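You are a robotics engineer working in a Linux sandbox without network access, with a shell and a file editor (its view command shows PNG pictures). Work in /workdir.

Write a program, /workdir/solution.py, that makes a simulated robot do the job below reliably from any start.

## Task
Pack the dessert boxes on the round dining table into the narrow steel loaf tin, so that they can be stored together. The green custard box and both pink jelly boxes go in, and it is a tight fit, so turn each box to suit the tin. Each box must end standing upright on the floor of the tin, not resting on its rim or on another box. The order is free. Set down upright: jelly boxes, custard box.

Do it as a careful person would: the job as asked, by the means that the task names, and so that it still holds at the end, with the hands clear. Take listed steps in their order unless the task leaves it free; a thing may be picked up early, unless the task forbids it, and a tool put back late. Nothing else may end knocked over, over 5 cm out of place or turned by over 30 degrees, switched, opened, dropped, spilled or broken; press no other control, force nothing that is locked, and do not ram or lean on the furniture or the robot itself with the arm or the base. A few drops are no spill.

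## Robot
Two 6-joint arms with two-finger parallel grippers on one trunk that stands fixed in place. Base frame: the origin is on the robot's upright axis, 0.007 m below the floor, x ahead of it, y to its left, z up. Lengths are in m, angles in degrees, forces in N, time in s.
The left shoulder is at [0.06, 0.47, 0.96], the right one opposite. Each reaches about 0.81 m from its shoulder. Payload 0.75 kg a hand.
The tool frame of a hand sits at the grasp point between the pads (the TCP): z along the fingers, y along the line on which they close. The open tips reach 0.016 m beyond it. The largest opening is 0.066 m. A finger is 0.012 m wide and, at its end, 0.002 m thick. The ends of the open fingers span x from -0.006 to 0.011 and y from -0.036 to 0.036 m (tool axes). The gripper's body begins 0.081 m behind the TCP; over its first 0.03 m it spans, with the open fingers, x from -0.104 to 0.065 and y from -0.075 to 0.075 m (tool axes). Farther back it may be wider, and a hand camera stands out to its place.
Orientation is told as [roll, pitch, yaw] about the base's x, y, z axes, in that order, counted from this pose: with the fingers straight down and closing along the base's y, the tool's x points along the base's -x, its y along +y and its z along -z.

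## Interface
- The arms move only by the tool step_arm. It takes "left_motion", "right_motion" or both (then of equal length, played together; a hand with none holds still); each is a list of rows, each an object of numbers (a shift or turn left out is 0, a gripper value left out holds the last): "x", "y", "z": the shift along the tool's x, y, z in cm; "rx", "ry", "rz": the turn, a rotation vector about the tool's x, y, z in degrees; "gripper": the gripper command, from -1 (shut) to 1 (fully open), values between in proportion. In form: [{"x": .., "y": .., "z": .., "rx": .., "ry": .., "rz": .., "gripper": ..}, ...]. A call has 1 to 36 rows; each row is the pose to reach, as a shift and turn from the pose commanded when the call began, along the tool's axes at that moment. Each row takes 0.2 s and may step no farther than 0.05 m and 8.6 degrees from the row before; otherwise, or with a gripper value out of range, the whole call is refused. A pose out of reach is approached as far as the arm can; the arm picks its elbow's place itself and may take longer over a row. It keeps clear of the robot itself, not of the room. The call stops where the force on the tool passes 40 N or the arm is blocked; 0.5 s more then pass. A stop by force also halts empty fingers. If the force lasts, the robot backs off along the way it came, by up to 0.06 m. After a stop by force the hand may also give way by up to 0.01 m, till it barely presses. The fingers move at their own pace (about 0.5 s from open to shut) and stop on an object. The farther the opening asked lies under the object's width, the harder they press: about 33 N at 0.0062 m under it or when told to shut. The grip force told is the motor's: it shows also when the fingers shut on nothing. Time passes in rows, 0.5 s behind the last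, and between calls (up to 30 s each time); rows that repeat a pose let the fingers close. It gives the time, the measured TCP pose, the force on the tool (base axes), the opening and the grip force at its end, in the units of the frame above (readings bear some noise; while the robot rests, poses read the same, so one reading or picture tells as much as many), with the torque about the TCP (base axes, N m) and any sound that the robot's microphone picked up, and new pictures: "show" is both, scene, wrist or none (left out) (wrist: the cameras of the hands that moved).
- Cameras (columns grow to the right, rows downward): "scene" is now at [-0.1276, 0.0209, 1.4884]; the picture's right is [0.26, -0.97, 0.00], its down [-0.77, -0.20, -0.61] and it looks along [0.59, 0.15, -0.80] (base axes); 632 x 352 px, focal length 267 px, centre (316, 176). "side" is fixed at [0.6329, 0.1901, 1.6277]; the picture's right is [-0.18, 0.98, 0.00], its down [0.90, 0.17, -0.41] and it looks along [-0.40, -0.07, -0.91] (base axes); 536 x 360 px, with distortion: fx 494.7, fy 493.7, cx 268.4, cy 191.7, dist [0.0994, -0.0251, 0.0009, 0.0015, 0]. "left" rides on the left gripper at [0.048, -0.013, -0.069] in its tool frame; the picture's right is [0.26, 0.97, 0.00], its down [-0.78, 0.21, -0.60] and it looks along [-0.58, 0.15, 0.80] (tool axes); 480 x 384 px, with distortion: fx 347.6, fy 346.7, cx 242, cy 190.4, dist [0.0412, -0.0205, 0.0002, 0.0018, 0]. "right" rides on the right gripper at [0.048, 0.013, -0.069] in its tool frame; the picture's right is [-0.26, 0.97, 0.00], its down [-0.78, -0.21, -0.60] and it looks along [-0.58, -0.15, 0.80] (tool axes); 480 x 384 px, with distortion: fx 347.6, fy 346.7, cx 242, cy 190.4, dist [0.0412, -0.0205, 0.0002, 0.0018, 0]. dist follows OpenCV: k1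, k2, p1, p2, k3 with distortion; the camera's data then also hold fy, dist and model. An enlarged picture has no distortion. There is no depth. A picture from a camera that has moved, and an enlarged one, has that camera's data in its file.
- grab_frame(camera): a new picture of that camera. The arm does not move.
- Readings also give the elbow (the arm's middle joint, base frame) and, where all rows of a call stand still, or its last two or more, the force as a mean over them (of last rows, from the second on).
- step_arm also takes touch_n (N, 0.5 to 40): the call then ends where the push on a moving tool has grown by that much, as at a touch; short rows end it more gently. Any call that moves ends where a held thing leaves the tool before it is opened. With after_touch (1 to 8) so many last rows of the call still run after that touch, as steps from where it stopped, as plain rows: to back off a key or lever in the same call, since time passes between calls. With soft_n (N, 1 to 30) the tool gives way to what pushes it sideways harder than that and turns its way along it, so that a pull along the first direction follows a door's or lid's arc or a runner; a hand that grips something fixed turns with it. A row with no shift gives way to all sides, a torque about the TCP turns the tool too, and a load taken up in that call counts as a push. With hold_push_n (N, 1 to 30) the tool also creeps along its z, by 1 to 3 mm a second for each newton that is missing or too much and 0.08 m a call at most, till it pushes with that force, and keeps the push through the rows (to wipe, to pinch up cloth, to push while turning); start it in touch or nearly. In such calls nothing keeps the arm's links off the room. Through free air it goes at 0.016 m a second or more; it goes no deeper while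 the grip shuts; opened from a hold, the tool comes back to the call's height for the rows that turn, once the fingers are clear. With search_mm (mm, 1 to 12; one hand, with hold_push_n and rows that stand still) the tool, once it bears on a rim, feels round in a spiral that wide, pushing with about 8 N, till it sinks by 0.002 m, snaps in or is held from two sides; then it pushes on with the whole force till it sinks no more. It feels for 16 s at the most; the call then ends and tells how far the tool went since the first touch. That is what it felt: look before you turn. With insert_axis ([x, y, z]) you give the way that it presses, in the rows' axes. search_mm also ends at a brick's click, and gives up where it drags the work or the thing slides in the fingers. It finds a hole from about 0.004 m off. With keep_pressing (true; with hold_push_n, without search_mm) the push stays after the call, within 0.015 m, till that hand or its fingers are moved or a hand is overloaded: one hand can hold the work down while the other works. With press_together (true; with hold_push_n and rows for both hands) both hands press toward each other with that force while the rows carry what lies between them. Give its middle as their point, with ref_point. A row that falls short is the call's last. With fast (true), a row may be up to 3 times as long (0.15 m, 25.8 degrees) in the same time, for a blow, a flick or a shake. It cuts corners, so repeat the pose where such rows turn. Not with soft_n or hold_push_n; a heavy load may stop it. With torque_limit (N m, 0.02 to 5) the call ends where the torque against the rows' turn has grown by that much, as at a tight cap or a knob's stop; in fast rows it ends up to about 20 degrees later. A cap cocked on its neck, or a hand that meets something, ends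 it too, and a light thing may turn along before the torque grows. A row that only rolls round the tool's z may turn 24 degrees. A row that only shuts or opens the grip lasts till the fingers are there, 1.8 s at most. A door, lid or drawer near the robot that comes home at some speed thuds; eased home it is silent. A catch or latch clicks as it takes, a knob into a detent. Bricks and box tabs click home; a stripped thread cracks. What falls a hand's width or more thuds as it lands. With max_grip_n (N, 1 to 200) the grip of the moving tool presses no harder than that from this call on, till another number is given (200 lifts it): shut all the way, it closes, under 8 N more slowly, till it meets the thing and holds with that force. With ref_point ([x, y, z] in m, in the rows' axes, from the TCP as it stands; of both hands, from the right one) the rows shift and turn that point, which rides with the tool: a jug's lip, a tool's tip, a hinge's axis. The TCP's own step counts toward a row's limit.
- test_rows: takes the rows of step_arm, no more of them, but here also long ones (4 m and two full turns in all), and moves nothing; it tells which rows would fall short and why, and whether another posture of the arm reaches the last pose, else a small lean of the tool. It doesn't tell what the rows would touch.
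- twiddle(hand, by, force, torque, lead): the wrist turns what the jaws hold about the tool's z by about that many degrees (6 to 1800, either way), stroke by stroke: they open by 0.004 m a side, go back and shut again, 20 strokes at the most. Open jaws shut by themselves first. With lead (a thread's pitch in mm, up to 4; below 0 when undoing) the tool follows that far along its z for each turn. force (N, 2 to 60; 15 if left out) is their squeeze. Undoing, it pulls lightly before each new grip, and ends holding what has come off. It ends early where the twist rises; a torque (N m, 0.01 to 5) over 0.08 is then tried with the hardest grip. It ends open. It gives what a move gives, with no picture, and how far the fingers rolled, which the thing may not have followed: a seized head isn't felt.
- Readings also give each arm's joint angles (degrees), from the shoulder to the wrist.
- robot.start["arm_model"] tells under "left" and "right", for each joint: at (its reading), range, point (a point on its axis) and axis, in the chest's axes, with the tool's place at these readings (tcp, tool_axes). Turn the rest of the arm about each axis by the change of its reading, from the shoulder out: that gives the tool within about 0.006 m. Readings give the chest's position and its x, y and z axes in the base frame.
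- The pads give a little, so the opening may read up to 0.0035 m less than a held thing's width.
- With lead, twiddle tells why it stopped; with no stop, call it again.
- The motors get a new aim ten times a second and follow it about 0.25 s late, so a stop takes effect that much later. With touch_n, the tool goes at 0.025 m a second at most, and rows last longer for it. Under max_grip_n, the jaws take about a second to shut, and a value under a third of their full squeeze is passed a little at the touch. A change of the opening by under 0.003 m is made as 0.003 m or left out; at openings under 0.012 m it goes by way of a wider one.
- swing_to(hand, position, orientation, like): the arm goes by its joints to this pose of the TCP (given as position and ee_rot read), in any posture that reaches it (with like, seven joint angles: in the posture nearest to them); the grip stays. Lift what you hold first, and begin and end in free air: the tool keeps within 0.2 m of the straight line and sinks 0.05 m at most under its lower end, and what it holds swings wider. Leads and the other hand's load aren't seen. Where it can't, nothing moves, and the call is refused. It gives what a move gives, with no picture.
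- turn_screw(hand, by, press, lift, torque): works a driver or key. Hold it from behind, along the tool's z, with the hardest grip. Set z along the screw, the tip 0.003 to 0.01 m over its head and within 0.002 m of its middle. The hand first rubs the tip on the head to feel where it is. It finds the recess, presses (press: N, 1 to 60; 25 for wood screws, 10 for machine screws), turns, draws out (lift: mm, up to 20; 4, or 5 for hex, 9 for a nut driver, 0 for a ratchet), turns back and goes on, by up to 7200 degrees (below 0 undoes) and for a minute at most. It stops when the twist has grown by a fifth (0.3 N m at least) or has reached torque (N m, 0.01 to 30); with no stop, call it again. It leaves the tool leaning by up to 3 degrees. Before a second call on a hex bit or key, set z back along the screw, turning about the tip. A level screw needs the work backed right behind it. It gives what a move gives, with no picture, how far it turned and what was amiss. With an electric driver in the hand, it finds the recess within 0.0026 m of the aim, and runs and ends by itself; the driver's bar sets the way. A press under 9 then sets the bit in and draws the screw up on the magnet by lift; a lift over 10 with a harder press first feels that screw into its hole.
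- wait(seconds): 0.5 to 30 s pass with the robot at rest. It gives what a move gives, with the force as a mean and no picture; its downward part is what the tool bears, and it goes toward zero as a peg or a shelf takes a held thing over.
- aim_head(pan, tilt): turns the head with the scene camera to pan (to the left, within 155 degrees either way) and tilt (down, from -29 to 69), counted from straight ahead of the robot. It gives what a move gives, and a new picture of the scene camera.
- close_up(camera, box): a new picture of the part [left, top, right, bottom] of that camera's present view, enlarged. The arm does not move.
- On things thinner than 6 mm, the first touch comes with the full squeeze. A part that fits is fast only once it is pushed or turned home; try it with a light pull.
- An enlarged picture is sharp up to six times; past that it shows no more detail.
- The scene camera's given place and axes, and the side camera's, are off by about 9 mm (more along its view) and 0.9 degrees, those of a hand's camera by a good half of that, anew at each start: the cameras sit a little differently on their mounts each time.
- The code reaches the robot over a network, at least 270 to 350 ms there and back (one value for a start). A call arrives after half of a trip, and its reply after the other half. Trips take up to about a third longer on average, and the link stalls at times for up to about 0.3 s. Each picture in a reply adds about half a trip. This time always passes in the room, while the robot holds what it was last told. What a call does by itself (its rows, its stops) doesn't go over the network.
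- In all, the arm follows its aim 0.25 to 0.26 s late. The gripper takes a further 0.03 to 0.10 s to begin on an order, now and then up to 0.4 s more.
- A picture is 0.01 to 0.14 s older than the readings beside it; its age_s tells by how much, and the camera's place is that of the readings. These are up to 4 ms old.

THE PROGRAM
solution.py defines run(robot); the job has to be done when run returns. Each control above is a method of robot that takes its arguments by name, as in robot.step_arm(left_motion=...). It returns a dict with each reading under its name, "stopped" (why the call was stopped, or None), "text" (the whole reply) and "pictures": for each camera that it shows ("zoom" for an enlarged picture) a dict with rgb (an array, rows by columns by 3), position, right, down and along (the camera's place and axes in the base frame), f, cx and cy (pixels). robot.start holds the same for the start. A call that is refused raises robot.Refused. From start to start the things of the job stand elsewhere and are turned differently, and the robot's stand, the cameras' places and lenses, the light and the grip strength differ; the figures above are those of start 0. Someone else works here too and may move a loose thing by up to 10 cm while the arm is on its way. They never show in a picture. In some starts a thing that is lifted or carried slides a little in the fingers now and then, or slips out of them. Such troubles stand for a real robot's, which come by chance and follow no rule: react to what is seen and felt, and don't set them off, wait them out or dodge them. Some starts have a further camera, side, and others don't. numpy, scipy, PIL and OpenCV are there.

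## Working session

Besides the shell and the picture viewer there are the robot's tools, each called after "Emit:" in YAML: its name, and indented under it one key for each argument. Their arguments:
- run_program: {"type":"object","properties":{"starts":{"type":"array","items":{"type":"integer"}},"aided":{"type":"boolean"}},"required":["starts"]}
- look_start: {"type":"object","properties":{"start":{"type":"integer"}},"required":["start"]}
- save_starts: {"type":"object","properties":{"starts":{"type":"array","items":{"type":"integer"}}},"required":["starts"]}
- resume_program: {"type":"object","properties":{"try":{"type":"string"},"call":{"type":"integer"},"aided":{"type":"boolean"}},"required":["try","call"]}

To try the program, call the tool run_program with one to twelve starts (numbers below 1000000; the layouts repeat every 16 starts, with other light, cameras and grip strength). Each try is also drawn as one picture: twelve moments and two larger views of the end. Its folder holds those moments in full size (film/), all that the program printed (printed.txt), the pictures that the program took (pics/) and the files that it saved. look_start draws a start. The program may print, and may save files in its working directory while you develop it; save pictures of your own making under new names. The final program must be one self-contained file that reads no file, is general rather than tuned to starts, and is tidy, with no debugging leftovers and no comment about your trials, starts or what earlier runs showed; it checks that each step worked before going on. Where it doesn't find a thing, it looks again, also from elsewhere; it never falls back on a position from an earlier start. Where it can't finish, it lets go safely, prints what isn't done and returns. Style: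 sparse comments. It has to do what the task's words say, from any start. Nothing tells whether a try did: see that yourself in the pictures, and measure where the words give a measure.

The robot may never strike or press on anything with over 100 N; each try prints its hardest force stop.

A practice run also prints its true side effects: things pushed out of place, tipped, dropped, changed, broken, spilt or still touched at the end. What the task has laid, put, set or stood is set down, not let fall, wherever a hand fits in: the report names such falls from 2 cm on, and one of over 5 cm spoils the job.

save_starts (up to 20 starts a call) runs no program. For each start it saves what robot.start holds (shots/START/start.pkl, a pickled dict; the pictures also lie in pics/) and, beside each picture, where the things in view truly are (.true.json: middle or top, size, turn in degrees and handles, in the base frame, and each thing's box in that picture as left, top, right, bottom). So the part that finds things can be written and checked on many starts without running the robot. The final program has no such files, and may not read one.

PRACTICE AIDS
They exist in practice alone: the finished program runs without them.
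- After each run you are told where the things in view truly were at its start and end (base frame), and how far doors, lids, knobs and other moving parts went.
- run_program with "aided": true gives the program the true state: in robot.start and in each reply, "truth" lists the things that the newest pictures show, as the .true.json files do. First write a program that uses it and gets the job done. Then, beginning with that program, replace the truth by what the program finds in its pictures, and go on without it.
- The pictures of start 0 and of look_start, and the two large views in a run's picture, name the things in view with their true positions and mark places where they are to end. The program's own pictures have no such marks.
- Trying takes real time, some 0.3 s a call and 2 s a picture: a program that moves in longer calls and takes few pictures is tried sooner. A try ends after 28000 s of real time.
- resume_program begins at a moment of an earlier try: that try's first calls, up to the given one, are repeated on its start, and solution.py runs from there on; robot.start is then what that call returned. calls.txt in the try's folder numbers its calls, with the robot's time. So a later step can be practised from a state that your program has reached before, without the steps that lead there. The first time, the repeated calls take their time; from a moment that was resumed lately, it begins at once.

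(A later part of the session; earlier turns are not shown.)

```bash
cd /workdir/runs/002_start0; ls . pics; grep -E "^(left|right) t " printed.txt; grep -n -A3 "^head pan" printed.txt | cut -c1-1200 | head -12; cat calls.txt | cut -c1-150 | head -40
```

```text
.:
calls.txt
film
film.png
log.pkl
pics
printed.txt
solution.py

pics:
000_left.json
000_left.png
000_right.json
000_right.png
000_scene.json
000_scene.png
000_side.json
000_side.png
002_zoom.json
002_zoom.png
003_zoom.json
003_zoom.png
004_zoom.json
004_zoom.png
005_zoom.json
005_zoom.png
006_left.json
006_left.png
008_left.json
008_left.png
009_left.json
009_left.png
010_left.json
010_left.png
012_left.json
012_left.png
015_left.json
015_left.png
016_zoom.json
016_zoom.png
018_left.json
018_left.png
019_zoom.json
019_zoom.png
021_left.json
021_left.png
022_left.json
022_left.png
024_zoom.json
024_zoom.png
025_left.json
025_left.png
026_zoom.json
026_zoom.png
027_left.json
027_left.png
029_zoom.json
029_zoom.png
030_left.json
030_left.png
031_zoom.json
031_zoom.png
032_left.json
032_left.png
033_zoom.json
033_zoom.png
034_left.json
034_left.png
036_left.json
036_left.png
right t 2.3 to [ 0.3  -0.3   1.05] [0, 0, 0] got [0.301, -0.2994, 1.0493] [0.5, 0.5, 0.2] F [11.2, 8.2, 6.3] w 0.066 0.2 None
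left t 6.4 to [0.299 0.144 0.962] [0, 0, 0] got [0.2983, 0.1515, 0.9607] [0.4, -0.3, 0.1] F [-8.0, 10.5, -1.6] w 0.066 0.0 None
left t 7.8 to [0.359 0.144 0.912] [0, 0, 0] got [0.3564, 0.1403, 0.9141] [0.4, 0.1, 0.0] F [-9.6, 11.1, 0.4] w 0.066 0.1 None
left t 11.2 to [0.389 0.234 0.962] [0, 0, -90] got [0.3932, 0.2296, 0.9483] [-1.0, 0.4, -89.8] F [11.4, -8.0, -3.5] w 0.066 0.1 None
left t 12.6 to [0.389 0.194 0.912] [0, 0, -90] got [0.3892, 0.1973, 0.9279] [0.9, -1.0, -90.5] F [-4.9, 4.2, 2.7] w 0.066 0.1 None
left t 16.2 to [0.353 0.368 0.962] [0, 0, 7.0] got [0.3543, 0.3644, 0.9531] [0.3, 0.6, 6.4] F [13.3, -4.8, -1.2] w 0.066 0.2 None
left t 17.7 to [0.413 0.368 0.892] [0, 0, 7.0] got [0.4084, 0.3689, 0.9009] [-0.4, -0.3, 7.7] F [-11.9, 3.3, 1.3] w 0.066 0.1 None
left t 18.9 to [0.413 0.368 0.892] [0, 0, 7.0] got [0.4137, 0.3686, 0.8913] [0.0, -0.3, 7.1] F [-12.1, 3.2, 0.9] w 0.066 0.1 None
left t 21.1 to [0.413 0.368 0.837] [0, 0, 7.0] got [0.4177, 0.3678, 0.8402] [-0.3, -0.7, 7.0] F [2.1, -0.4, 7.5] w 0.066 0.1 None
left t 22.2 to [0.413 0.368 0.837] [0, 0, 7.0] got [0.4132, 0.3679, 0.8365] [-0.1, 0.1, 7.1] F [2.7, 1.1, 5.3] w 0.066 0.1 None
left t 28.2 to [0.413 0.368 0.932] [0, 0, 7.0] got [0.4083, 0.3692, 0.9164] [0.8, 2.1, 7.0] F [0.6, -2.1, -10.2] w 0.0274 10.0 None
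left t 30.7 to [0.389 0.194 0.932] [0, 0, 7.0] got [0.3907, 0.1959, 0.9452] [-0.5, -1.6, 7.1] F [-11.5, 10.8, -3.8] w 0.0274 10.0 None
left t 34.6 to [0.389 0.194 0.932] [0, 0, -83.0] got [0.3905, 0.1925, 0.9325] [0.3, 0.0, -82.4] F [-5.1, 6.1, 0.9] w 0.0274 10.3 None
left t 36.7 to [0.389 0.094 0.932] [0, 0, -83.0] got [0.3887, 0.0969, 0.931] [0.0, 0.3, -83.8] F [-12.2, 14.8, -4.9] w 0.0274 10.2 None
left t 39.0 to [0.389 0.094 0.827] [0, 0, -83.0] got [0.3896, 0.0954, 0.9234] [-0.2, 0.6, -83.8] F [-6.5, 8.0, -5.0] w 0.0274 9.9 stopped in row 4 (left hand): the force on the tool changed by as much as was asked; the commanded pose now lies on the row's line, as far along as the tool got
left t 42.7 to [0.3894 0.095  1.0245] [0, 0, -83.0] got [0.3885, 0.0929, 1.0134] [-0.8, 1.2, -82.9] F [0.9, 0.0, -7.9] w 0.0394 0.1 None
35:head pan, tilt: [14.8, 52.7]
36-left t 28.2 to [0.413 0.368 0.932] [0, 0, 7.0] got [0.4083, 0.3692, 0.9164] [0.8, 2.1, 7.0] F [0.6, -2.1, -10.2] w 0.0274 10.0 None
37-[{'name': 'jelly powder box', 'centre': [0.408, 0.372, 0.884], 'size': [0.078, 0.028, 0.09], 'yaw': 5.0, 'tilt': 2, 'foot_top_z': [0.837, 0.93]}, {'name': 'loaf tin', 'top': [0.389, 0.144, 0.761], 'size': [0.088, 0.198], 'yaw': 7.0}, {'name': 'jelly powder box', 'centre': [0.465, -0.069, 0.802], 'size': [0.078, 0.028, 0.09], 'yaw': 7.0, 'tilt': 0, 'foot_top_z': [0.757, 0.847]}, {'name': 'custard powder box', 'centre': [0.511, 0.219, 0.822], 'size': [0.09, 0.048, 0.13], 'yaw': -83.0, 'tilt': 0, 'foot_top_z': [0.757, 0.887]}, {'name': 'loaf tin', 'centre': [0.389, 0.144, 0.792], 'size': [0.11, 0.22, 0.07], 'yaw': 7.0, 'tilt': 0, 'foot_top_z': [0.757, 0.827]}, {'name': 'round dining table', 'centre': [0.687, 0.179, 0.38], 'size': [1.06, 1.06, 0.754], 'yaw': -83.0, 'tilt': 0, 'foot_top_z': [0.002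, 0.757]}]
38-left t 30.7 to [0.389 0.194 0.932] [0, 0, 7.0] got [0.3907, 0.1959, 0.9452] [-0.5, -1.6, 7.1] F [-11.5, 10.8, -3.8] w 0.0274 10.0 None
--
65:head pan, tilt: [14.8, 52.7]
66-stopped in row 4 (left hand): the force on the tool changed by as much as was asked; the commanded pose now lies on the row's line, as far along as the tool got
67-[{'name': 'jelly powder box', 'centre': [0.391, 0.1, 0.891], 'size': [0.078, 0.028, 0.09], 'yaw': -86.0, 'tilt': 2, 'foot_top_z': [0.845, 0.936]}, {'name': 'loaf tin', 'top': [0.389, 0.144, 0.761], 'size': [0.088, 0.198], 'yaw': 7.0}, {'name': 'jelly powder box', 'centre': [0.465, -0.069, 0.802], 'size': [0.078, 0.028, 0.09], 'yaw': 7.0, 'tilt': 0, 'foot_top_z': [0.757, 0.847]}, {'name': 'custard powder box', 'centre': [0.511, 0.219, 0.822], 'size': [0.09, 0.048, 0.13], 'yaw': -83.0, 'tilt': 0, 'foot_top_z': [0.757, 0.887]}, {'name': 'loaf tin', 'centre': [0.389, 0.144, 0.792], 'size': [0.11, 0.22, 0.07], 'yaw': 7.0, 'tilt': 0, 'foot_top_z': [0.757, 0.827]}, {'name': 'kitchen timer dial', 'centre': [0.711, -0.02, 0.805], 'moves': 'turns', 'axis': [0.0, 0.0, -1.0], 'pivot': [0.711, -0.02, 0.796], 'now': 0.0, 'shut_open': [0.0, 355.0]}, {'name': 'kitchen timer', 'centre': [0.711, -0.02, 0.774], 'size': [0.062, 0.062, 0.034], 'yaw': -83.0, 'tilt': 0, 'foot_top_z': [0.757, 0.791]}, {'name': 'round dining table', 'centre': [0.687, 0.179, 0.38], 'size': [1.06, 1.06, 0.754], 'yaw': -83.0, 'tilt': 0, 'foot_top_z': [0.002, 0.757]}]
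68-t: 40.9
--
90:head pan, tilt: [14.8, 52.7]
91-left t 42.7 to [0.3894 0.095  1.0245] [0, 0, -83.0] got [0.3885, 0.0929, 1.0134] [-0.8, 1.2, -82.9] F [0.9, 0.0, -7.9] w 0.0394 0.1 None
1 2.3 s step_arm
2 2.6 s close_up
3 3.1 s close_up
4 3.6 s close_up
5 4.0 s close_up
6 6.4 s step_arm
7 7.8 s step_arm
8 11.2 s step_arm
9 12.6 s step_arm
10 16.2 s step_arm
11 17.7 s step_arm
12 18.9 s step_arm
13 19.4 s close_up
14 21.1 s step_arm
15 22.2 s step_arm
16 22.8 s close_up
17 26.6 s step_arm
18 28.2 s step_arm
19 28.7 s close_up
20 30.7 s step_arm
21 31.1 s close_up
22 34.6 s step_arm
23 35.1 s close_up
24 36.7 s step_arm
25 37.2 s close_up
26 39.0 s step_arm
27 39.4 s close_up
28 40.9 s step_arm
29 42.7 s step_arm
```

```bash
cd /workdir; cat > mont.py <<'E'
import sys
from PIL import Image, ImageDraw
out,cols=sys.argv[1],int(sys.argv[2]); fs=sys.argv[3:]
ims=[Image.open(f).convert('RGB') for f in fs]
W=max(i.width for i in ims);H=max(i.height for i in ims)
M=Image.new('RGB',(W*cols,H*((len(ims)+cols-1)//cols)))
for k,i in enumerate(ims):
    ImageDraw.Draw(i).text((2,2),fs[k].split('/')[-1],fill=(255,255,0)); M.paste(i,(k%cols*W,k//cols*H))
M.save(out); print(M.size)
E
P=runs/002_start0/pics; cat $P/002_zoom.json; python3 mont.py pics/a.png 3 $P/00[2-5]_zoom.png $P/019_zoom.png $P/031_zoom.png;  python3 mont.py pics/b.png 4 $P/0{06,08,09,10,12,15,18,21,22,25,27,30}_left.png
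```

```text
{"position": [-0.1276, 0.0209, 1.4884], "right": [0.255, -0.9669, 0.0], "down": [-0.7693, -0.2029, -0.6058], "along": [0.5858, 0.1545, -0.7956], "f": 1221.0, "cx": 302.3, "cy": 178.3, "age_s": 0.094}(1896, 714)
(1920, 1152)
```

View /workdir/pics/a.png

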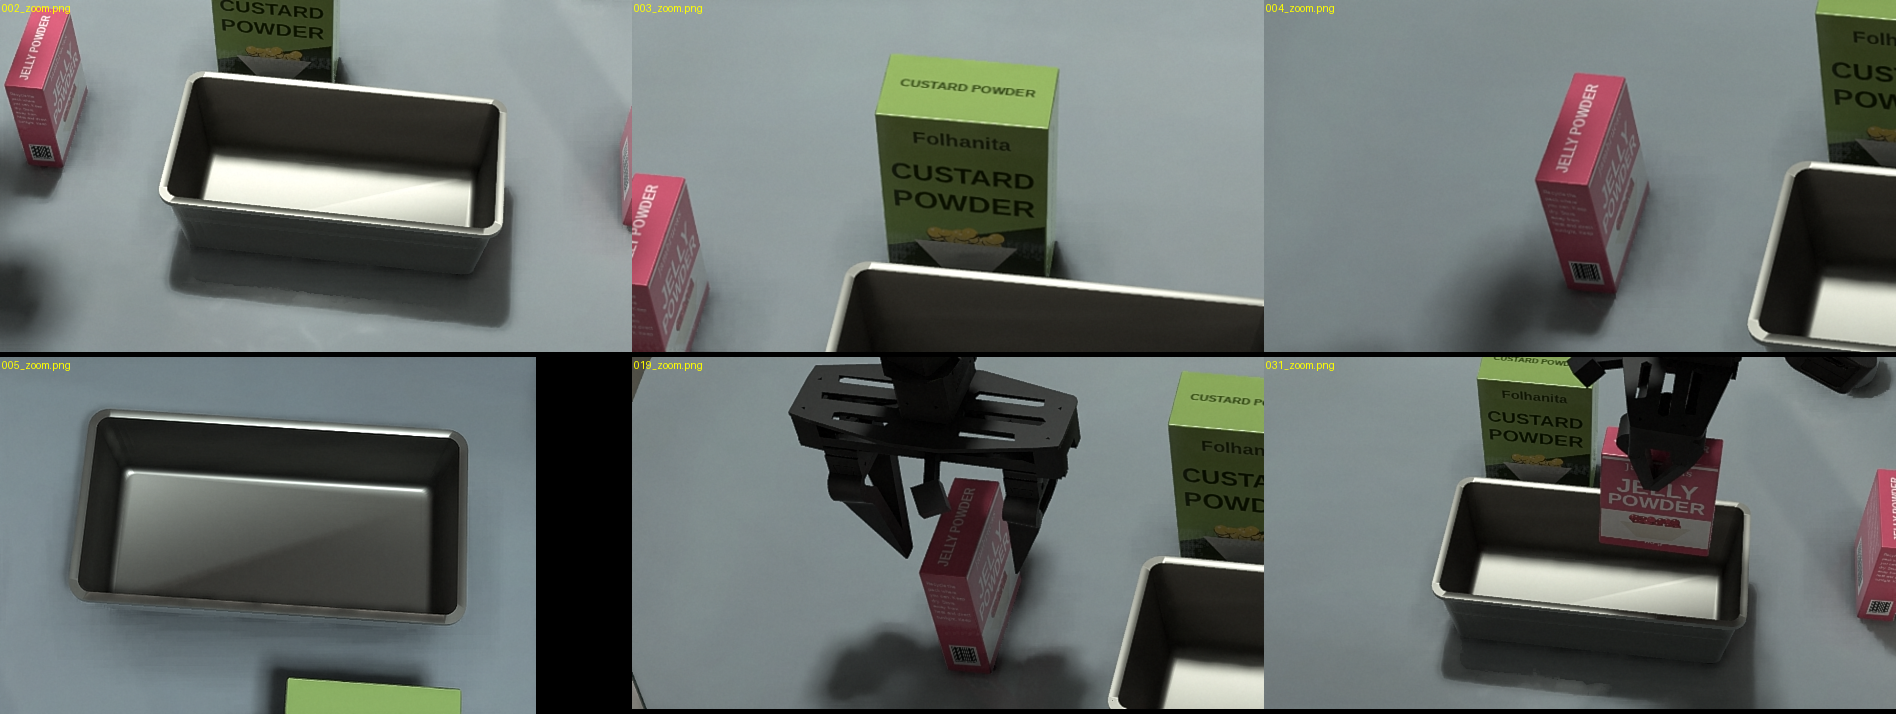

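View /workdir/pics/b.png

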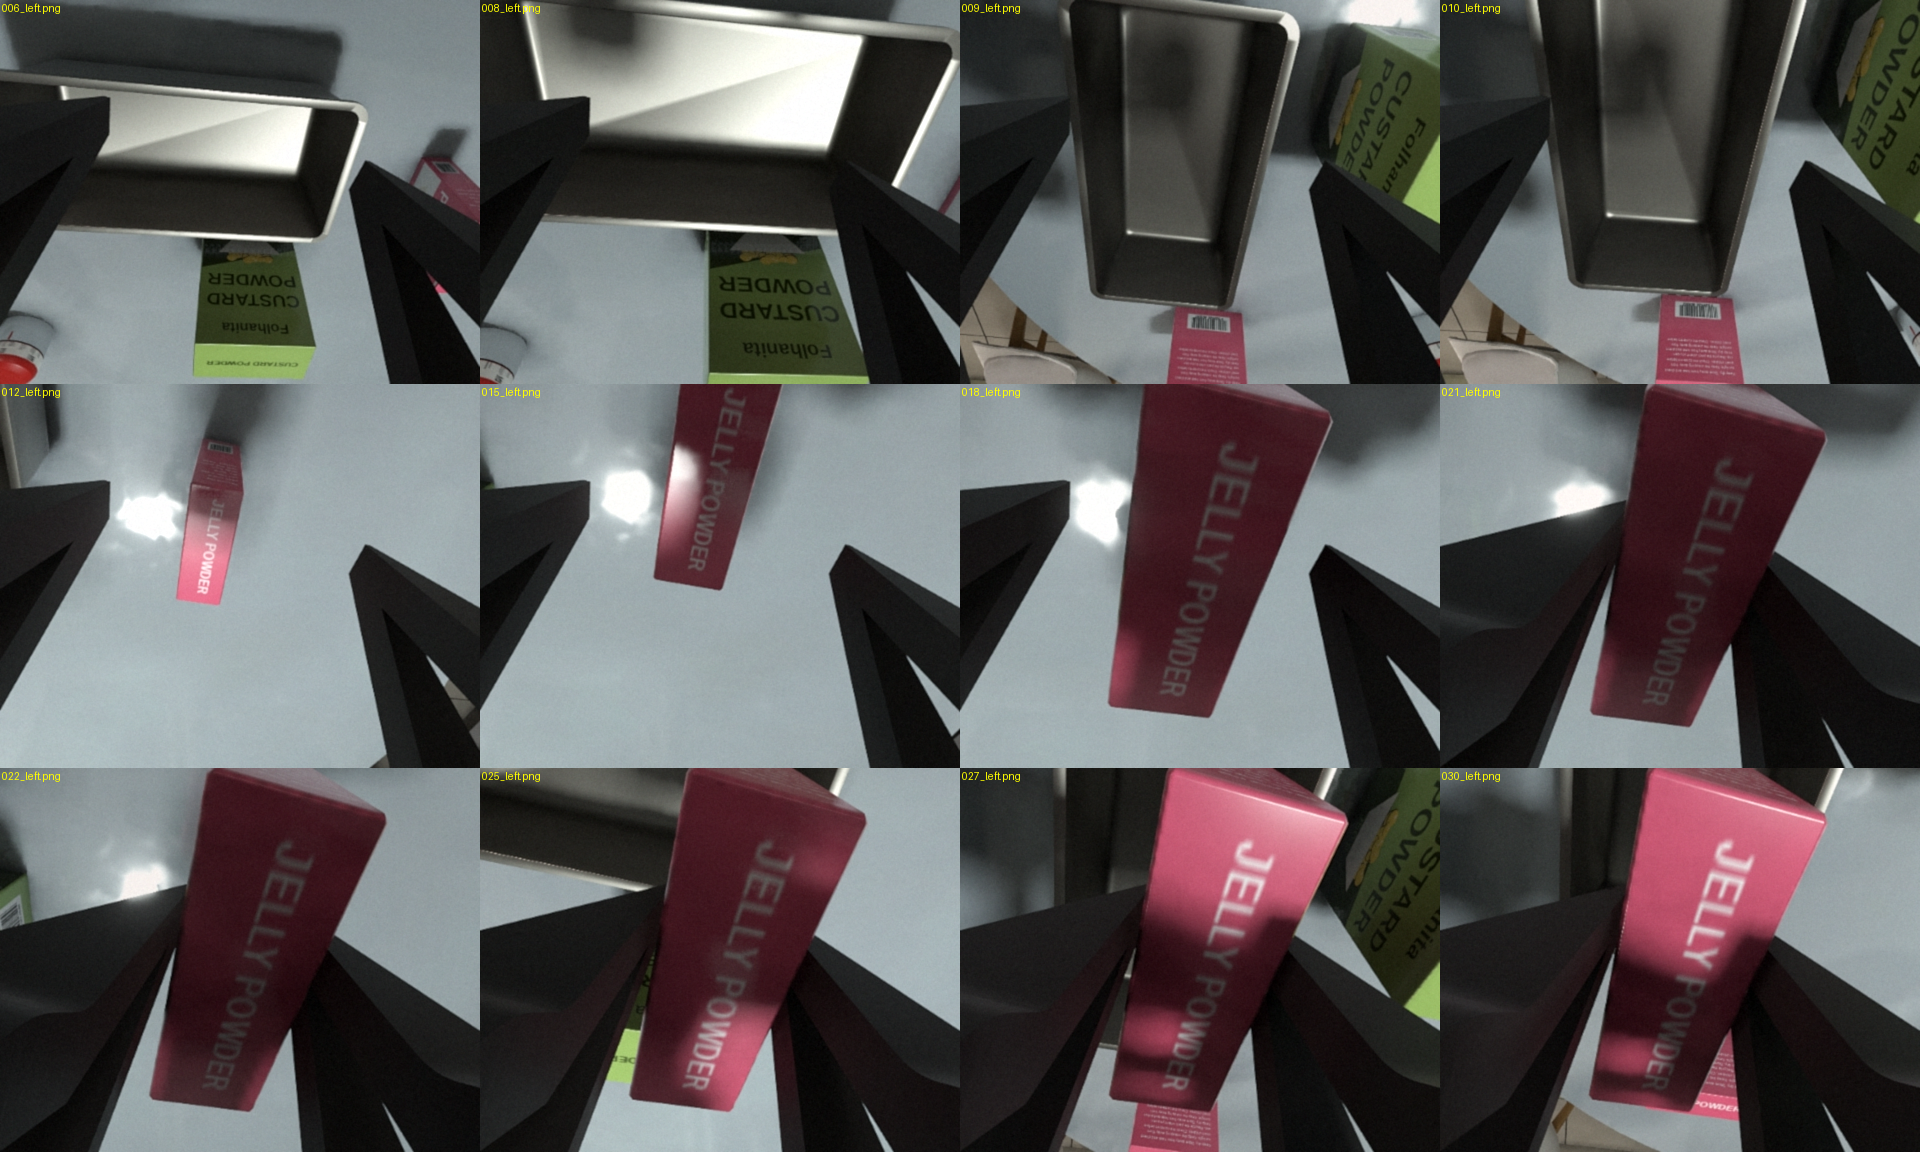

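```bash
mkdir -p /workdir/src && cd /workdir && cat > src/core.py <<'E'
"""Packs two jelly boxes and a custard box upright into a loaf tin.

The jelly boxes stand across the two ends of the tin, the custard box lengthwise between them.
"""
import itertools

import cv2
import numpy as np
from scipy import ndimage, optimize
from scipy.spatial.transform import Rotation

SIZES = {'jelly': np.array([0.078, 0.028, 0.090]), 'custard': np.array([0.090, 0.048, 0.130])}
TIN_SIZE = np.array([0.220, 0.110, 0.070])
TIN_FLOOR = np.array([0.198, 0.088, 0.004])
MAX_OPENING = 0.066
FINGERS_DOWN = np.diag([-1.0, 1.0, -1.0])
UP = np.array([0.0, 0.0, 1.0])


class Setback(Exception):
    """A step did not work; the table has to be looked at again."""


# ---------------------------------------------------------------- geometry

def turn(vector):
    return cv2.Rodrigues(np.radians(np.asarray(vector, float)))[0]


def turn_vector(rotation):
    return Rotation.from_matrix(rotation).as_rotvec(degrees=True)


def pose(rotation=np.eye(3), position=(0, 0, 0)):
    result = np.eye(4)
    result[:3, :3], result[:3, 3] = rotation, position
    return result


def inverse(frame):
    return pose(frame[:3, :3].T, -frame[:3, :3].T @ frame[:3, 3])


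def apply(frame, points):
    return np.asarray(points, float) @ frame[:3, :3].T + frame[:3, 3]


def shifted(frame, shift):
    return pose(frame[:3, :3], frame[:3, 3] + shift)


def nudged(frame, step):
    """Shifts a frame (m) and turns it about its own origin (degrees), both in world axes."""
    return pose(turn(step[3:]) @ frame[:3, :3], frame[:3, 3] + step[:3])


def difference(goal, frame):
    return np.r_[goal[:3, 3] - frame[:3, 3], turn_vector(goal[:3, :3] @ frame[:3, :3].T)]


def apart(first, second):
    step = difference(first, second)
    return np.linalg.norm(step[:3]), np.linalg.norm(step[3:])


def heading(frame):
    return np.degrees(np.arctan2(frame[1, 0], frame[0, 0]))


def lean(frame):
    return np.degrees(np.arccos(np.clip(frame[2, 2], -1, 1)))


def wrap(angle, period=360.0):
    return (angle + period / 2) % period - period / 2


def unit(vector):
    return vector / np.maximum(np.linalg.norm(vector, axis=-1, keepdims=True), 1e-12)


def corners(size):
    return np.array(list(itertools.product((-0.5, 0.5), repeat=3))) * size


def box_distance(points, frame, size):
    """Signed distance of points from a cuboid."""
    excess = np.abs(apply(inverse(frame), points)) - np.asarray(size) / 2
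    return np.linalg.norm(np.maximum(excess, 0), axis=-1) + np.minimum(excess.max(axis=-1), 0)


E
cat > src/arm.py <<'E'
# ---------------------------------------------------------------- arms

class Arm:
    """One arm, moved in the frame of its own readings."""

    ELBOW_OFFSET = 11.3

    def __init__(self, robot, side):
        self.robot, self.side = robot, side
        self.sign = 1 if side == 'left' else -1
        model = robot.start['arm_model'][side]
        points = np.array(model['point'])
        self.shoulder = points[1] + robot.start['chest position']
        self.upper = np.linalg.norm(points[3] - points[1])
        self.fore = np.linalg.norm(points[5] - points[3])
        self.hand = np.linalg.norm(model['tcp'] - points[5])
        self.limits = np.array(model['range'])[[0, 1, 3, 4, 5, 6]]
        self.read(robot.start)
        self.command = self.pose.copy()

    def read(self, reply):
        angles = Rotation.from_euler('xyz', reply[self.side + '_ee_rot'], degrees=True)
        self.pose = pose(angles.as_matrix() @ FINGERS_DOWN, reply[self.side + '_position'])
        self.width = reply[self.side + '_width']
        self.force = np.array(reply.get(self.side + '_mean force') or reply[self.side + '_ft_force'])

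    def joints(self, tool):
        """Joint angles for a tool pose, and the reach left over (m)."""
        wrist = tool[:3, 3] - self.hand * tool[:3, 2] - self.shoulder
        span = np.linalg.norm(wrist)
        bend = np.arccos(np.clip((span ** 2 - self.upper ** 2 - self.fore ** 2) / (2 * self.upper * self.fore), -1, 1))
        swing = np.degrees(np.arctan2(wrist[1], wrist[0]))
        pitch = np.degrees(np.arctan2(np.hypot(*wrist[:2]), wrist[2])
                           - np.arctan2(self.fore * np.sin(bend), self.upper + self.fore * np.cos(bend)))
        bend = np.degrees(bend)
        rest = (turn(UP * swing) @ turn([0, pitch + bend, 0])).T @ tool[:3, :3]
        wrist_angles = np.degrees([np.arctan2(rest[1, 2], rest[0, 2]), np.arccos(np.clip(rest[2, 2], -1, 1)),
                                   np.arctan2(rest[2, 1], -rest[2, 0])])
        angles = np.r_[swing, pitch - self.ELBOW_OFFSET, bend + self.ELBOW_OFFSET, wrist_angles]
        return angles, self.upper + self.fore - span

    def ease(self, tool):
        """Reach left over (m); negative where the pose is out of reach or near a joint's limit."""
        angles, spare = self.joints(tool)
        room = min((angles - self.limits[:, 0]).min(), (self.limits[:, 1] - angles).min(), angles[4] - 12)
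        return min(spare, room * 0.002)

    def path(self, start, goal, pace=0.035):
        """Poses on the straight way to the goal, turning the way round that the wrist allows."""
        change = goal[:3, :3] @ start[:3, :3].T
        shortest = np.degrees(np.arctan2(change[1, 0] - change[0, 1], change[0, 0] + change[1, 1]))
        rest = turn_vector(turn(-UP * shortest) @ change)
        first, last = self.joints(start)[0], self.joints(goal)[0]
        by_joints = (last[0] - last[5]) - (first[0] - first[5])
        spin = by_joints + wrap(shortest - by_joints)
        shift = goal[:3, 3] - start[:3, 3]
        count = int(np.ceil(max(np.linalg.norm(shift) / pace, (abs(spin) + np.linalg.norm(rest)) / 8, 1)))
        return [pose(turn(UP * spin * part) @ turn(rest * part) @ start[:3, :3], start[:3, 3] + shift * part)
                for part in np.arange(1, count + 1) / count]

    def play(self, poses, opening=None, **options):
        """Commands the poses in turn; returns why the arm stopped early, if it did."""
        for begin in range(0, len(poses), 36):
            batch, rows = poses[begin:begin + 36], []
            for target in batch:
                step = inverse(self.command) @ target
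                values = np.r_[step[:3, 3] * 100, turn_vector(step[:3, :3])].round(4)
                rows.append(dict(zip(('x', 'y', 'z', 'rx', 'ry', 'rz'), values.tolist())))
                if opening is not None:
                    rows[-1]['gripper'] = float(np.clip(2 * opening / MAX_OPENING - 1, -1, 1))
            reply = self.robot.step_arm(**{self.side + '_motion': rows}, **options)
            self.read(reply)
            if reply['stopped']:
                self.command = self.pose.copy()
                return reply['stopped']
            self.command = batch[-1]
        return None

    def travel(self, goal, pace=0.035, **options):
        return self.play(self.path(self.command, goal, pace), **options)

    def steer(self, goal, pace=0.015, gain=1.0, **options):
        """Like travel, but allows for how far the arm now trails its command."""
        return self.travel(nudged(self.command, gain * difference(goal, self.pose)), pace, **options)

    def settle(self, goal, within=0.0015, tries=4, pace=0.015):
        for attempt in range(tries):
            distance, angle = apart(goal, self.pose)
            if distance < within and angle < 0.8:
                break
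            stopped = self.steer(goal, pace, gain=1.0 if attempt < 2 else 0.7)
            if stopped:
                return stopped
        return None

    def set_opening(self, opening, **options):
        return self.play([self.command], opening, **options)


E
cat > src/aided.py <<'E'
def hand_points(width):
    pts=[]
    for z in np.linspace(0.016,-0.081,12):
        k=(0.016-z)/0.097
        for s in (-1,1):
            for y in (width/2,width/2+0.003+0.042*k):
                for x in (-0.006-0.025*min(1,k*1.5),0.011+0.022*min(1,k*1.5)): pts.append([x,s*y,z])
    for z in (-0.081,-0.11,-0.14):
        for x in np.linspace(-0.104,0.065,9):
            for y in np.linspace(-1,1,9)*(0.1 if abs(x)<0.045 else 0.03): pts.append([x,y,z])
    pts+=list(corners(np.full(3,0.02))+[0.055,0,-0.072])
    return np.array(pts)

def grasp_frame(size,flip,tilt,depth=0.018):
    return pose(turn(UP*flip)@FINGERS_DOWN@turn([0,-tilt,0]),[0,0,size[2]/2-depth])

def truth_of(r):
    out={'jelly':[],'custard':[],'tin':[]}
    for t in r['truth']:
        if 'centre' not in t: continue
        k={'jelly powder box':'jelly','custard powder box':'custard','loaf tin':'tin'}.get(t['name'])
        if k: out[k].append(pose(turn(UP*(t['yaw']+(90 if k=='tin' else 0))),t['centre']))
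    return out

def run(robot):
    arms={s:Arm(robot,s) for s in ('left','right')}
    def park(a): a.travel(pose(FINGERS_DOWN,[0.28,a.sign*0.47,1.06]),opening=MAX_OPENING)
    for a in arms.values(): park(a)
    r=robot.aim_head(pan=5,tilt=52); cam=r['pictures']['scene']
    def zoom(p,half):
        d=np.array(p)-cam['position']; z=d@cam['along']
        u=cam['cx']+cam['f']*(d@cam['right'])/z; v=cam['cy']+cam['f']*(d@cam['down'])/z; h=max(half*cam['f']/z,29.5)
        return robot.close_up(camera='scene',box=[int(u-h*1.79),int(v-h),int(u+h*1.79),int(v+h)])
    T=truth_of(r)
    for k in T:
        for f in T[k]: zoom(f[:3,3],0.1)
    for kind,idx,along in (('jelly',0,0.073),('jelly',1,-0.073),('custard',0,0)):
      for attempt in range(3):
        size=SIZES[kind]
        T=truth_of(robot.grab_frame(camera='scene')); tin=T['tin'][0]; box=T[kind][idx]
        others=[(f,SIZES.get(k,TIN_SIZE)) for k in T for i,f in enumerate(T[k]) if (k,i)!=(kind,idx) and k!='tin']
        def slot(tin,flip): return tin@pose(turn(UP*(flip+(90 if kind=='jelly' else 0))),[along,0,-0.031+size[2]/2])
        lift=0.09 if kind=='jelly' else 0.115
        best=None
        for a,flip,tilt,pf in itertools.product(arms.values(),(0,180),range(-55,41,5),(0,180)):
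            G=grasp_frame(size,flip,tilt); A=box@G; B=slot(tin,pf)@G
            e=min(a.ease(x) for x in (A,B,shifted(A,UP*lift),shifted(B,UP*lift)))
            if e<0.008: continue
            cl=min(box_distance(apply(x,hand_points(0.066)),f,s).min() for x in (A,B) for f,s in others)
            cl=min(cl,box_distance(apply(A,hand_points(0.066)),tin,TIN_SIZE).min())
            if cl<0.004: continue
            cost=((tilt+5)/30)**2+(max(0,0.03-e)/0.012)**2+abs(a.joints(A)[0][5])/200+apart(A,B)[1]/120+max(0,0.02-cl)*100
            if best is None or cost<best[0]: best=(cost,a,flip,tilt,pf,e,cl)
        if best is None: print('no plan'); break
        _,a,flip,tilt,pf,e,cl=best; G=grasp_frame(size,flip,tilt)
        print('PLAN',kind,idx,a.side,flip,tilt,pf,round(e,3),round(cl,3))
        def pic(tag):
            NOTE(tag,kind,idx,a.side,tilt)
            return truth_of(robot.grab_frame(camera=a.side))
        def zm(tag,p,h):
            NOTE(tag,kind,idx,a.side,tilt)
            T=truth_of(zoom(p,h))
            if len(T[kind])>idx: print('  ',tag,'true-pred mm/deg',np.round(difference(T[kind][idx],a.pose@inverse(G))*[1e3,1e3,1e3,1,1,1],1),'w',a.width)
            return T
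        A=box@G
        look=shifted(A@pose(position=[0.04,0,-0.06]),UP*0.03)
        a.travel(shifted(look,UP*0.05)); a.travel(look); T=pic('look')
        if len(T[kind])<=idx or apart(T[kind][idx],box)[0]>0.003: print('MOVED at look'); a.travel(shifted(a.pose,UP*0.08)); park(a); continue
        a.settle(shifted(A,UP*0.05),0.003); T=pic('pre')
        if len(T[kind])<=idx or apart(T[kind][idx],box)[0]>0.003: print('MOVED at pre'); a.travel(shifted(a.pose,UP*0.08)); park(a); continue
        a.settle(A); pic('at')
        a.set_opening(0,max_grip_n=15); pic('shut'); zm('zshut',box[:3,3],0.1)
        s=a.steer(shifted(A,UP*(lift+0.015)),0.025); pic('lifted'); zm('zlifted',box[:3,3]+UP*lift,0.1)
        if s or a.width<0.02: print('LOST lift',s); park(a); continue
        B=slot(tin,pf)@G
        s=a.steer(shifted(B,UP*lift),0.03) or a.settle(shifted(B,UP*lift)); pic('over')
        T=zm('zover',tin[:3,3]+UP*0.05,0.135)
        if s or a.width<0.02: print('LOST carry',s); park(a); continue
        if apart(T['tin'][0],tin)[0]>0.003: print('TIN MOVED',difference(T['tin'][0],tin))
        tin=T['tin'][0]
        d=difference(slot(tin,pf),T[kind][idx]); d[3:5]=0
        B=nudged(a.pose,d)
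        a.settle(shifted(B,UP*(lift-0.015))); zm('zover2',tin[:3,3]+UP*0.05,0.125)
        for h in (0.05,0.03,0.015):
            s=a.steer(shifted(B,UP*h),0.01); print('   down',h,np.round(difference(a.pose,shifted(B,UP*h))*[1e3,1e3,1e3,1,1,1],1),a.force,s)
            if h==0.05: pic('in'); zm('zin',tin[:3,3]+UP*0.03,0.11)
        for i in range(9):
            c=shifted(a.command,-UP*0.003); s=a.play([c,c,c]); print('   step',np.round(difference(a.pose,B)*[1e3,1e3,1e3,1,1,1],1),a.force,s)
        pic('set'); zm('zset',tin[:3,3]+UP*0.03,0.11)
        a.set_opening(size[1]+0.01); print('   open',np.round(difference(a.pose,B)*[1e3,1e3,1e3,1,1,1],1),a.force,a.width)
        for h in (0.015,0.03,0.05):
            s=a.steer(shifted(B,UP*h),0.01); print('   up',h,np.round(difference(a.pose,shifted(B,UP*h))*[1e3,1e3,1e3,1,1,1],1),a.force,s)
        a.travel(shifted(B,UP*0.12)); park(a)
        zm('zdone',tin[:3,3]+UP*0.03,0.11)
        break
E
cat > src/devwrap.py <<'E'


import pickle as _pickle, time as _time
_LOG=[]
def NOTE(*a): _LOG.append(('note',a,None))
class _Proxy:
    def __init__(s,r): s._r=r; s.start=r.start; s.Refused=r.Refused; _LOG.append(('start',{},r.start))
    def __getattr__(s,n):
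        f=getattr(s._r,n)
        def g(**kw):
            r=f(**kw); _LOG.append((n,kw,r)); return r
        return g
_run=run
def run(robot):
    t=_time.process_time()
    try: _run(_Proxy(robot))
    finally:
        _pickle.dump(_LOG,open('log.pkl','wb'))
        print(' '*3000); print('cpu',round(_time.process_time()-t))
E
cat src/core.py src/arm.py src/aided.py src/devwrap.py > solution.py; df -h /workdir | tail -1
```

```text
/dev/vda        252G  1.5G   80G   2% /
```

Emit:
run_program:
  starts: [0,15]
  aided: true

```text
start 0: the program ran to its end; ended at 188 s after 150 calls; force stops 0; side effects: none; picture: runs/003_start0/film.png
truly, at the start (base frame, m): jelly powder box middle [0.413, 0.368, 0.802], turned 7.0 degrees; loaf tin top [0.389, 0.144, 0.761], turned 7.0 degrees; jelly powder box middle [0.465, -0.069, 0.802], turned 7.0 degrees; custard powder box middle [0.511, 0.219, 0.822], turned -83.0 degrees; loaf tin middle [0.389, 0.144, 0.792], turned 7.0 degrees
truly, at the end (base frame, m): jelly powder box middle [0.38, 0.215, 0.806], turned 7.0 degrees; loaf tin top [0.389, 0.142, 0.761], turned 7.0 degrees; jelly powder box middle [0.399, 0.072, 0.806], turned 7.0 degrees; custard powder box middle [0.389, 0.141, 0.826], turned -84.0 degrees; loaf tin middle [0.389, 0.142, 0.792], turned 7.0 degrees
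truly, parts that move: kitchen timer dial turns from 0 (shut) to 355 (open) degrees: 0 at the start, 0 to 0 on the way, 0 at the end
                                                                                                                                                                                                                                                                                                                                                                                                                                                                                                                                                                                                                                                                                                                                                                                                                                                                                                                                                                                                                                                                                                                                                                                                                                                                                                                                                                                                                                                                                                                                                                                                                                                                                                                                                                                                                                                                                                                                                                                                                                                                                                                                                                                                                                                                                                                                                          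                                                                                                                                                                                                                                   
cpu 1

start 15: the program crashed; ended at 10 s after 7 calls; force stops 0; side effects: none; picture: runs/003_start15/film.png
truly, at the start (base frame, m): jelly powder box middle [0.46, 0.183, 0.803], turned 7.0 degrees; loaf tin top [0.436, -0.042, 0.762], turned 7.0 degrees; jelly powder box middle [0.511, -0.254, 0.803], turned 7.0 degrees; custard powder box middle [0.558, 0.033, 0.823], turned -83.0 degrees; loaf tin middle [0.436, -0.042, 0.793], turned 7.0 degrees
truly, at the end (base frame, m): jelly powder box middle [0.46, 0.183, 0.803], turned 7.0 degrees; loaf tin top [0.436, -0.042, 0.762], turned 7.0 degrees; jelly powder box middle [0.511, -0.254, 0.803], turned 7.0 degrees; custard powder box middle [0.558, 0.033, 0.823], turned -83.0 degrees
                                                                                                                                                                                                                                                                                                                                                                                                                                                                                                                                                                                                                                                                                                                                                                                                                                                                                                                                                                                                                                                                                                                                                                                                                                                                                                                                                                                                                                     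                                                                                                                                                                                                                                                                                                                                                                                                                                                                                                                                                          
cpu 0
Traceback (most recent call last):
  File "solution.py", line 301, in run
    try: _run(_Proxy(robot))
         ~~~~^^^^^^^^^^^^^^^
  File "solution.py", line 230, in run
    T=truth_of(robot.grab_frame(camera='scene')); tin=T['tin'][0]; box=T[kind][idx]
                                                      ~~~~~~~~^^^
IndexError: list index out of range
```

```bash
cd /workdir; grep -v '^ *$' runs/003_start0/printed.txt; ls runs/003_start15/pics
```

```text
PLAN jelly 0 left 0 0 180 0.072 0.027
   zshut true-pred mm/deg [-0.5  1.7  3.2 -0.1  0.2 -1.9] w 0.0272
   zlifted true-pred mm/deg [-0.5  2.3  3.6 -0.8 -2.3 -1.9] w 0.0272
   zover true-pred mm/deg [ 1.4  4.6  3.7 -0.2 -0.  -1.9] w 0.027
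   zover2 true-pred mm/deg [ 1.5  4.4  2.  -0.   0.2 -1.7] w 0.027
   down 0.05 [-0.3 -0.2  0.6  0.3  0.5 -0. ] [ 1.9 -0.9  6.2] None
   zin true-pred mm/deg [ 1.8  4.1  3.1 -0.5 -0.5 -1.9] w 0.027
   down 0.03 [ 0.3 -0.1 -1.1  0.   0.   0. ] [ 1.6 -1.7  5.6] None
   down 0.015 [-0.   0.4  0.5 -0.   0.1  0. ] [ 1.  -1.3  4.9] None
   step [ 0.1  0.2 13.   0.   0.   0. ] [ 1.8  -1.25  5.54] None
   step [-0.5  0.7  9.2  0.   0.   0. ] [ 1.42 -1.96  5.63] None
   step [-0.6  0.8  5.6  0.   0.   0. ] [ 1.2  -2.02  5.6 ] None
   step [-0.7  1.1  3.   0.   0.   0. ] [ 1.38 -1.66  5.04] None
   step [-0.8  1.3  0.5  0.1  0.1 -0.1] [-0.38 -0.14  6.43] None
   step [ 0.3  0.9  0.2 -0.1 -0.1 -0.1] [ 0.18  0.03 10.99] None
   step [ 0.8  0.5  0.  -0.3 -0.2 -0.1] [4.100e-01 1.000e-02 1.775e+01] None
   step [ 1.3 -0.3 -0.2 -0.4 -0.6 -0.1] [-1.14  1.18 20.32] None
   step [ 2.  -0.3 -1.5 -0.6 -0.7 -0. ] [-2.54  2.74 22.34] None
   zset true-pred mm/deg [ 1.   4.7  5.2  0.4  0.7 -1.9] w 0.0271
   open [  0.7   0.8 -13.   -0.1  -0.1  -0. ] [ 0.58 -0.21  9.03] 0.0382
   up 0.015 [ -6.5   5.6 -17.5   1.3   1.6  -0.1] [  0.7   0.1 -10.6] None
   up 0.03 [ 1.3 -0.7 -0.3  0.3  0.1  0.3] [ 0.3 -0.2 -8.8] None
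   up 0.05 [ 0.3 -0.2  0.2  0.2  0.   0. ] [ 0.8  0.2 -9.6] None
   zdone true-pred mm/deg [ 9.660e+01 -2.510e+02 -2.252e+02  2.000e-01 -3.000e-01  7.200e+00] w 0.066
PLAN jelly 1 right 180 -40 180 0.027 0.04
   zshut true-pred mm/deg [-0.1 -0.1  1.6  0.  -0.2  1.2] w 0.0271
   zlifted true-pred mm/deg [ 0.8  0.6  2.1  2.4 -1.8  1. ] w 0.027
   zover true-pred mm/deg [ 1.4  0.9  2.3 -0.2  0.2  2.2] w 0.027
   zover2 true-pred mm/deg [ 0.4  0.5  2.  -0.2  0.1  1.5] w 0.027
   down 0.05 [-0.3  0.7  7.4  0.4 -0.3 -0.1] [2.1 8.2 5.4] None
   zin true-pred mm/deg [ 0.7  0.5  1.9 -0.6  0.5  1.2] w 0.027
   down 0.03 [-0.2  0.8  0.7  0.1 -0.2  0.2] [0.4 1.9 3.7] None
   down 0.015 [-0.1  0.9 -0.2 -0.1 -0.1  0. ] [1.9 8.3 5.4] None
   step [-0.4  0.9 11.6 -0.2 -0.   0.1] [1.07 4.58 4.39] None
   step [-0.3  0.8  8.4 -0.1 -0.1  0. ] [2.41 8.19 4.79] None
   step [-0.6  0.4  3.  -0.5  0.1  0.1] [-3.06 -6.33  3.93] None
   step [-0.4  0.5  0.3 -0.4  0.1  0.1] [-2.44 -4.55  4.7 ] None
   step [ 0.4  1.   0.  -0.3 -0.2  0.1] [ -5.47 -11.14   6.58] None
   step [ 0.8  1.6 -0.3 -0.  -0.4  0.1] [-1.94 -2.66  7.36] None
   step [ 1.1  1.8 -0.3 -0.  -0.6  0.1] [ -7.92 -17.16   9.42] None
   step [ 1.6  2.5 -0.4  0.1 -0.8  0.3] [-4.22 -7.09  9.71] None
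   step [ 2.1  2.8 -0.5  0.3 -0.9  0.2] [ -6.99 -13.29  11.33] None
   zset true-pred mm/deg [-0.   0.5  2.8 -0.5  1.1  2. ] w 0.027
   open [ 2.1  3.  -0.5  0.4 -1.   0.2] [ 3.18  7.93 -0.14] 0.038
   up 0.015 [ -2.   -1.6 -21.9  -0.9   0.7   0.1] [ 4.4 13.  -1.6] None
   up 0.03 [ -2.6  -5.7 -22.1  -2.3   1.4   0. ] [-2.3 -4.  -8.9] None
   up 0.05 [ 1.6  0.2  1.8  0.  -0.1 -0.3] [ 5.3 13.2 -5.8] None
   zdone true-pred mm/deg [  99.8  541.7 -231.    58.5    5.5 -163.2] w 0.066
PLAN custard 0 left 0 -5 180 0.034 0.048
   zshut true-pred mm/deg [ 1.1 -2.   2.7 -0.2 -0.3 -0.1] w 0.0475
   zlifted true-pred mm/deg [ 1.2 -2.3  3.9 -1.2 -2.  -0.4] w 0.0474
   zover true-pred mm/deg [ 3.2 -0.3  2.7  0.   0.  -0. ] w 0.0474
   zover2 true-pred mm/deg [ 3.5 -0.6  3.1  0.1  0.1 -0.3] w 0.0473
   down 0.05 [-1.4  0.8 13.8 -1.4 -1.2 -0.2] [ 6.3 -6.5  2.1] None
   zin true-pred mm/deg [ 2.6  0.   2.9  1.4  1.2 -0.8] w 0.0473
   down 0.03 [ 0.8 -1.3  6.8 -0.7 -0.6  0.1] [ 1.  -1.7  3.4] None
   down 0.015 [ 0.3  0.3 -0.3  0.  -0.1 -0. ] [ 1.  -2.5  3.5] None
   step [ 0.3  0.1 11.5  0.  -0.1 -0. ] [ 1.06 -1.9   3.61] None
   step [ 0.   0.5  8.6  0.  -0.1 -0.1] [ 1.09 -1.29  3.64] None
   step [-0.2  0.7  4.9  0.1  0.  -0.1] [ 1.68 -1.45  3.46] None
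   step [ 0.3  0.3  2.2  0.   0.  -0.1] [ 1.38 -1.21  3.81] None
   step [-0.1  0.6  0.3  0.1 -0.1 -0.1] [ 2.18 -1.93  5.6 ] None
   step [ 0.5  0.2 -0.4 -0.1 -0.3 -0.1] [-0.64  0.79  7.73] None
   step [ 1.7 -0.2 -1.  -0.2 -0.4 -0. ] [-0.01  0.67  9.78] None
   step [ 2.  -0.4 -1.5 -0.3 -0.6  0.2] [ 3.29 -3.88 17.12] None
   step [ 2.4 -0.8 -1.7 -0.5 -0.8  0.2] [ 1.5  -1.93 17.32] None
   zset true-pred mm/deg [ 1.2 -0.1  4.4  0.5  0.8 -2.2] w 0.047
   open [  1.5  -0.7 -10.3  -0.2  -0.1  -0.2] [ 1.45 -2.59  8.88] 0.0581
   up 0.015 [ -3.7   5.3 -21.7   1.9   1.3   0.2] [ 0.5  0.5 -8.7] None
   up 0.03 [ 0.2 -1.4 -2.   0.3  0.4  0. ] [ 0.3 -0.4 -8.7] None
   up 0.05 [-0.9 -1.3  0.4 -0.3  0.1  0. ] [ 1.9 -1.8 -8.4] None
   zdone true-pred mm/deg [ 102.3 -328.1 -185.4    3.7    3.9  -83.3] w 0.066
cpu 1
000_left.json
000_left.png
000_right.json
000_right.png
000_scene.json
000_scene.png
000_side.json
000_side.png
004_scene.json
004_scene.png
005_zoom.json
005_zoom.png
006_zoom.json
006_zoom.png
007_zoom.json
007_zoom.png
008_scene.json
008_scene.png
```

View /workdir/runs/003_start0/film.png

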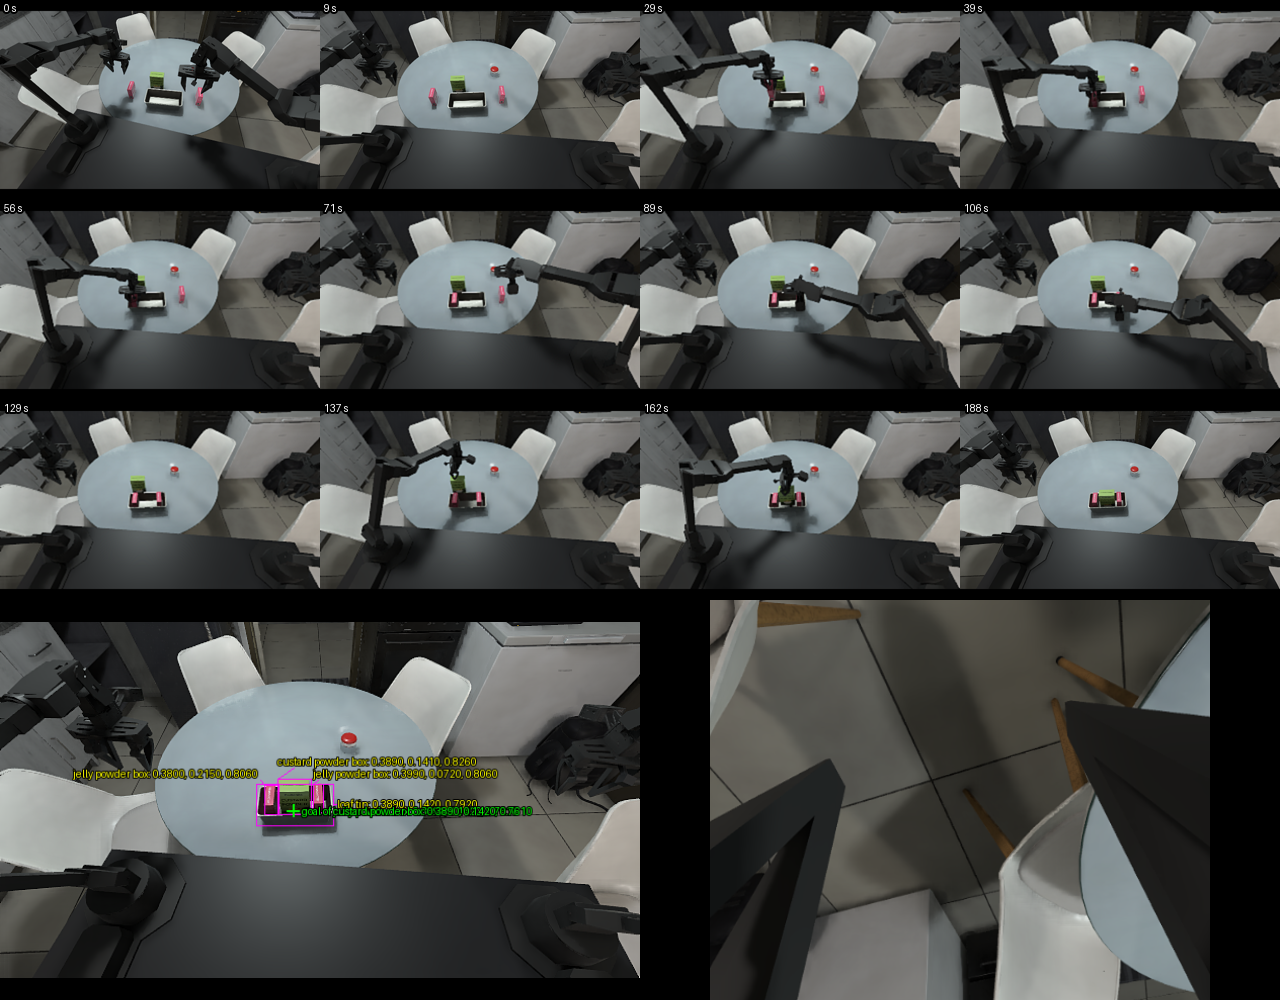

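```bash
cd /workdir; P=runs/003_start15/pics; python3 mont.py pics/a.png 3 $P/000_scene.png $P/004_scene.png $P/00[567]_zoom.png $P/000_side.png; python3 -c "
import pickle
L=pickle.load(open('runs/003_start15/log.pkl','rb'))
for n,k,r in L: print(n,[t['name'][:8] for t in r.get('truth',[])])"
```

```text
(1896, 720)
start ['jelly po', 'loaf tin', 'jelly po', 'custard ', 'loaf tin']
step_arm ['jelly po', 'loaf tin', 'jelly po', 'custard ', 'loaf tin']
step_arm ['jelly po', 'loaf tin', 'jelly po', 'custard ']
aim_head ['jelly po', 'loaf tin', 'jelly po', 'custard ']
close_up ['jelly po', 'loaf tin', 'jelly po', 'custard ']
close_up ['jelly po', 'loaf tin', 'jelly po', 'custard ']
close_up ['jelly po', 'loaf tin', 'jelly po', 'custard ']
grab_frame ['jelly po', 'loaf tin', 'jelly po', 'custard ']
```

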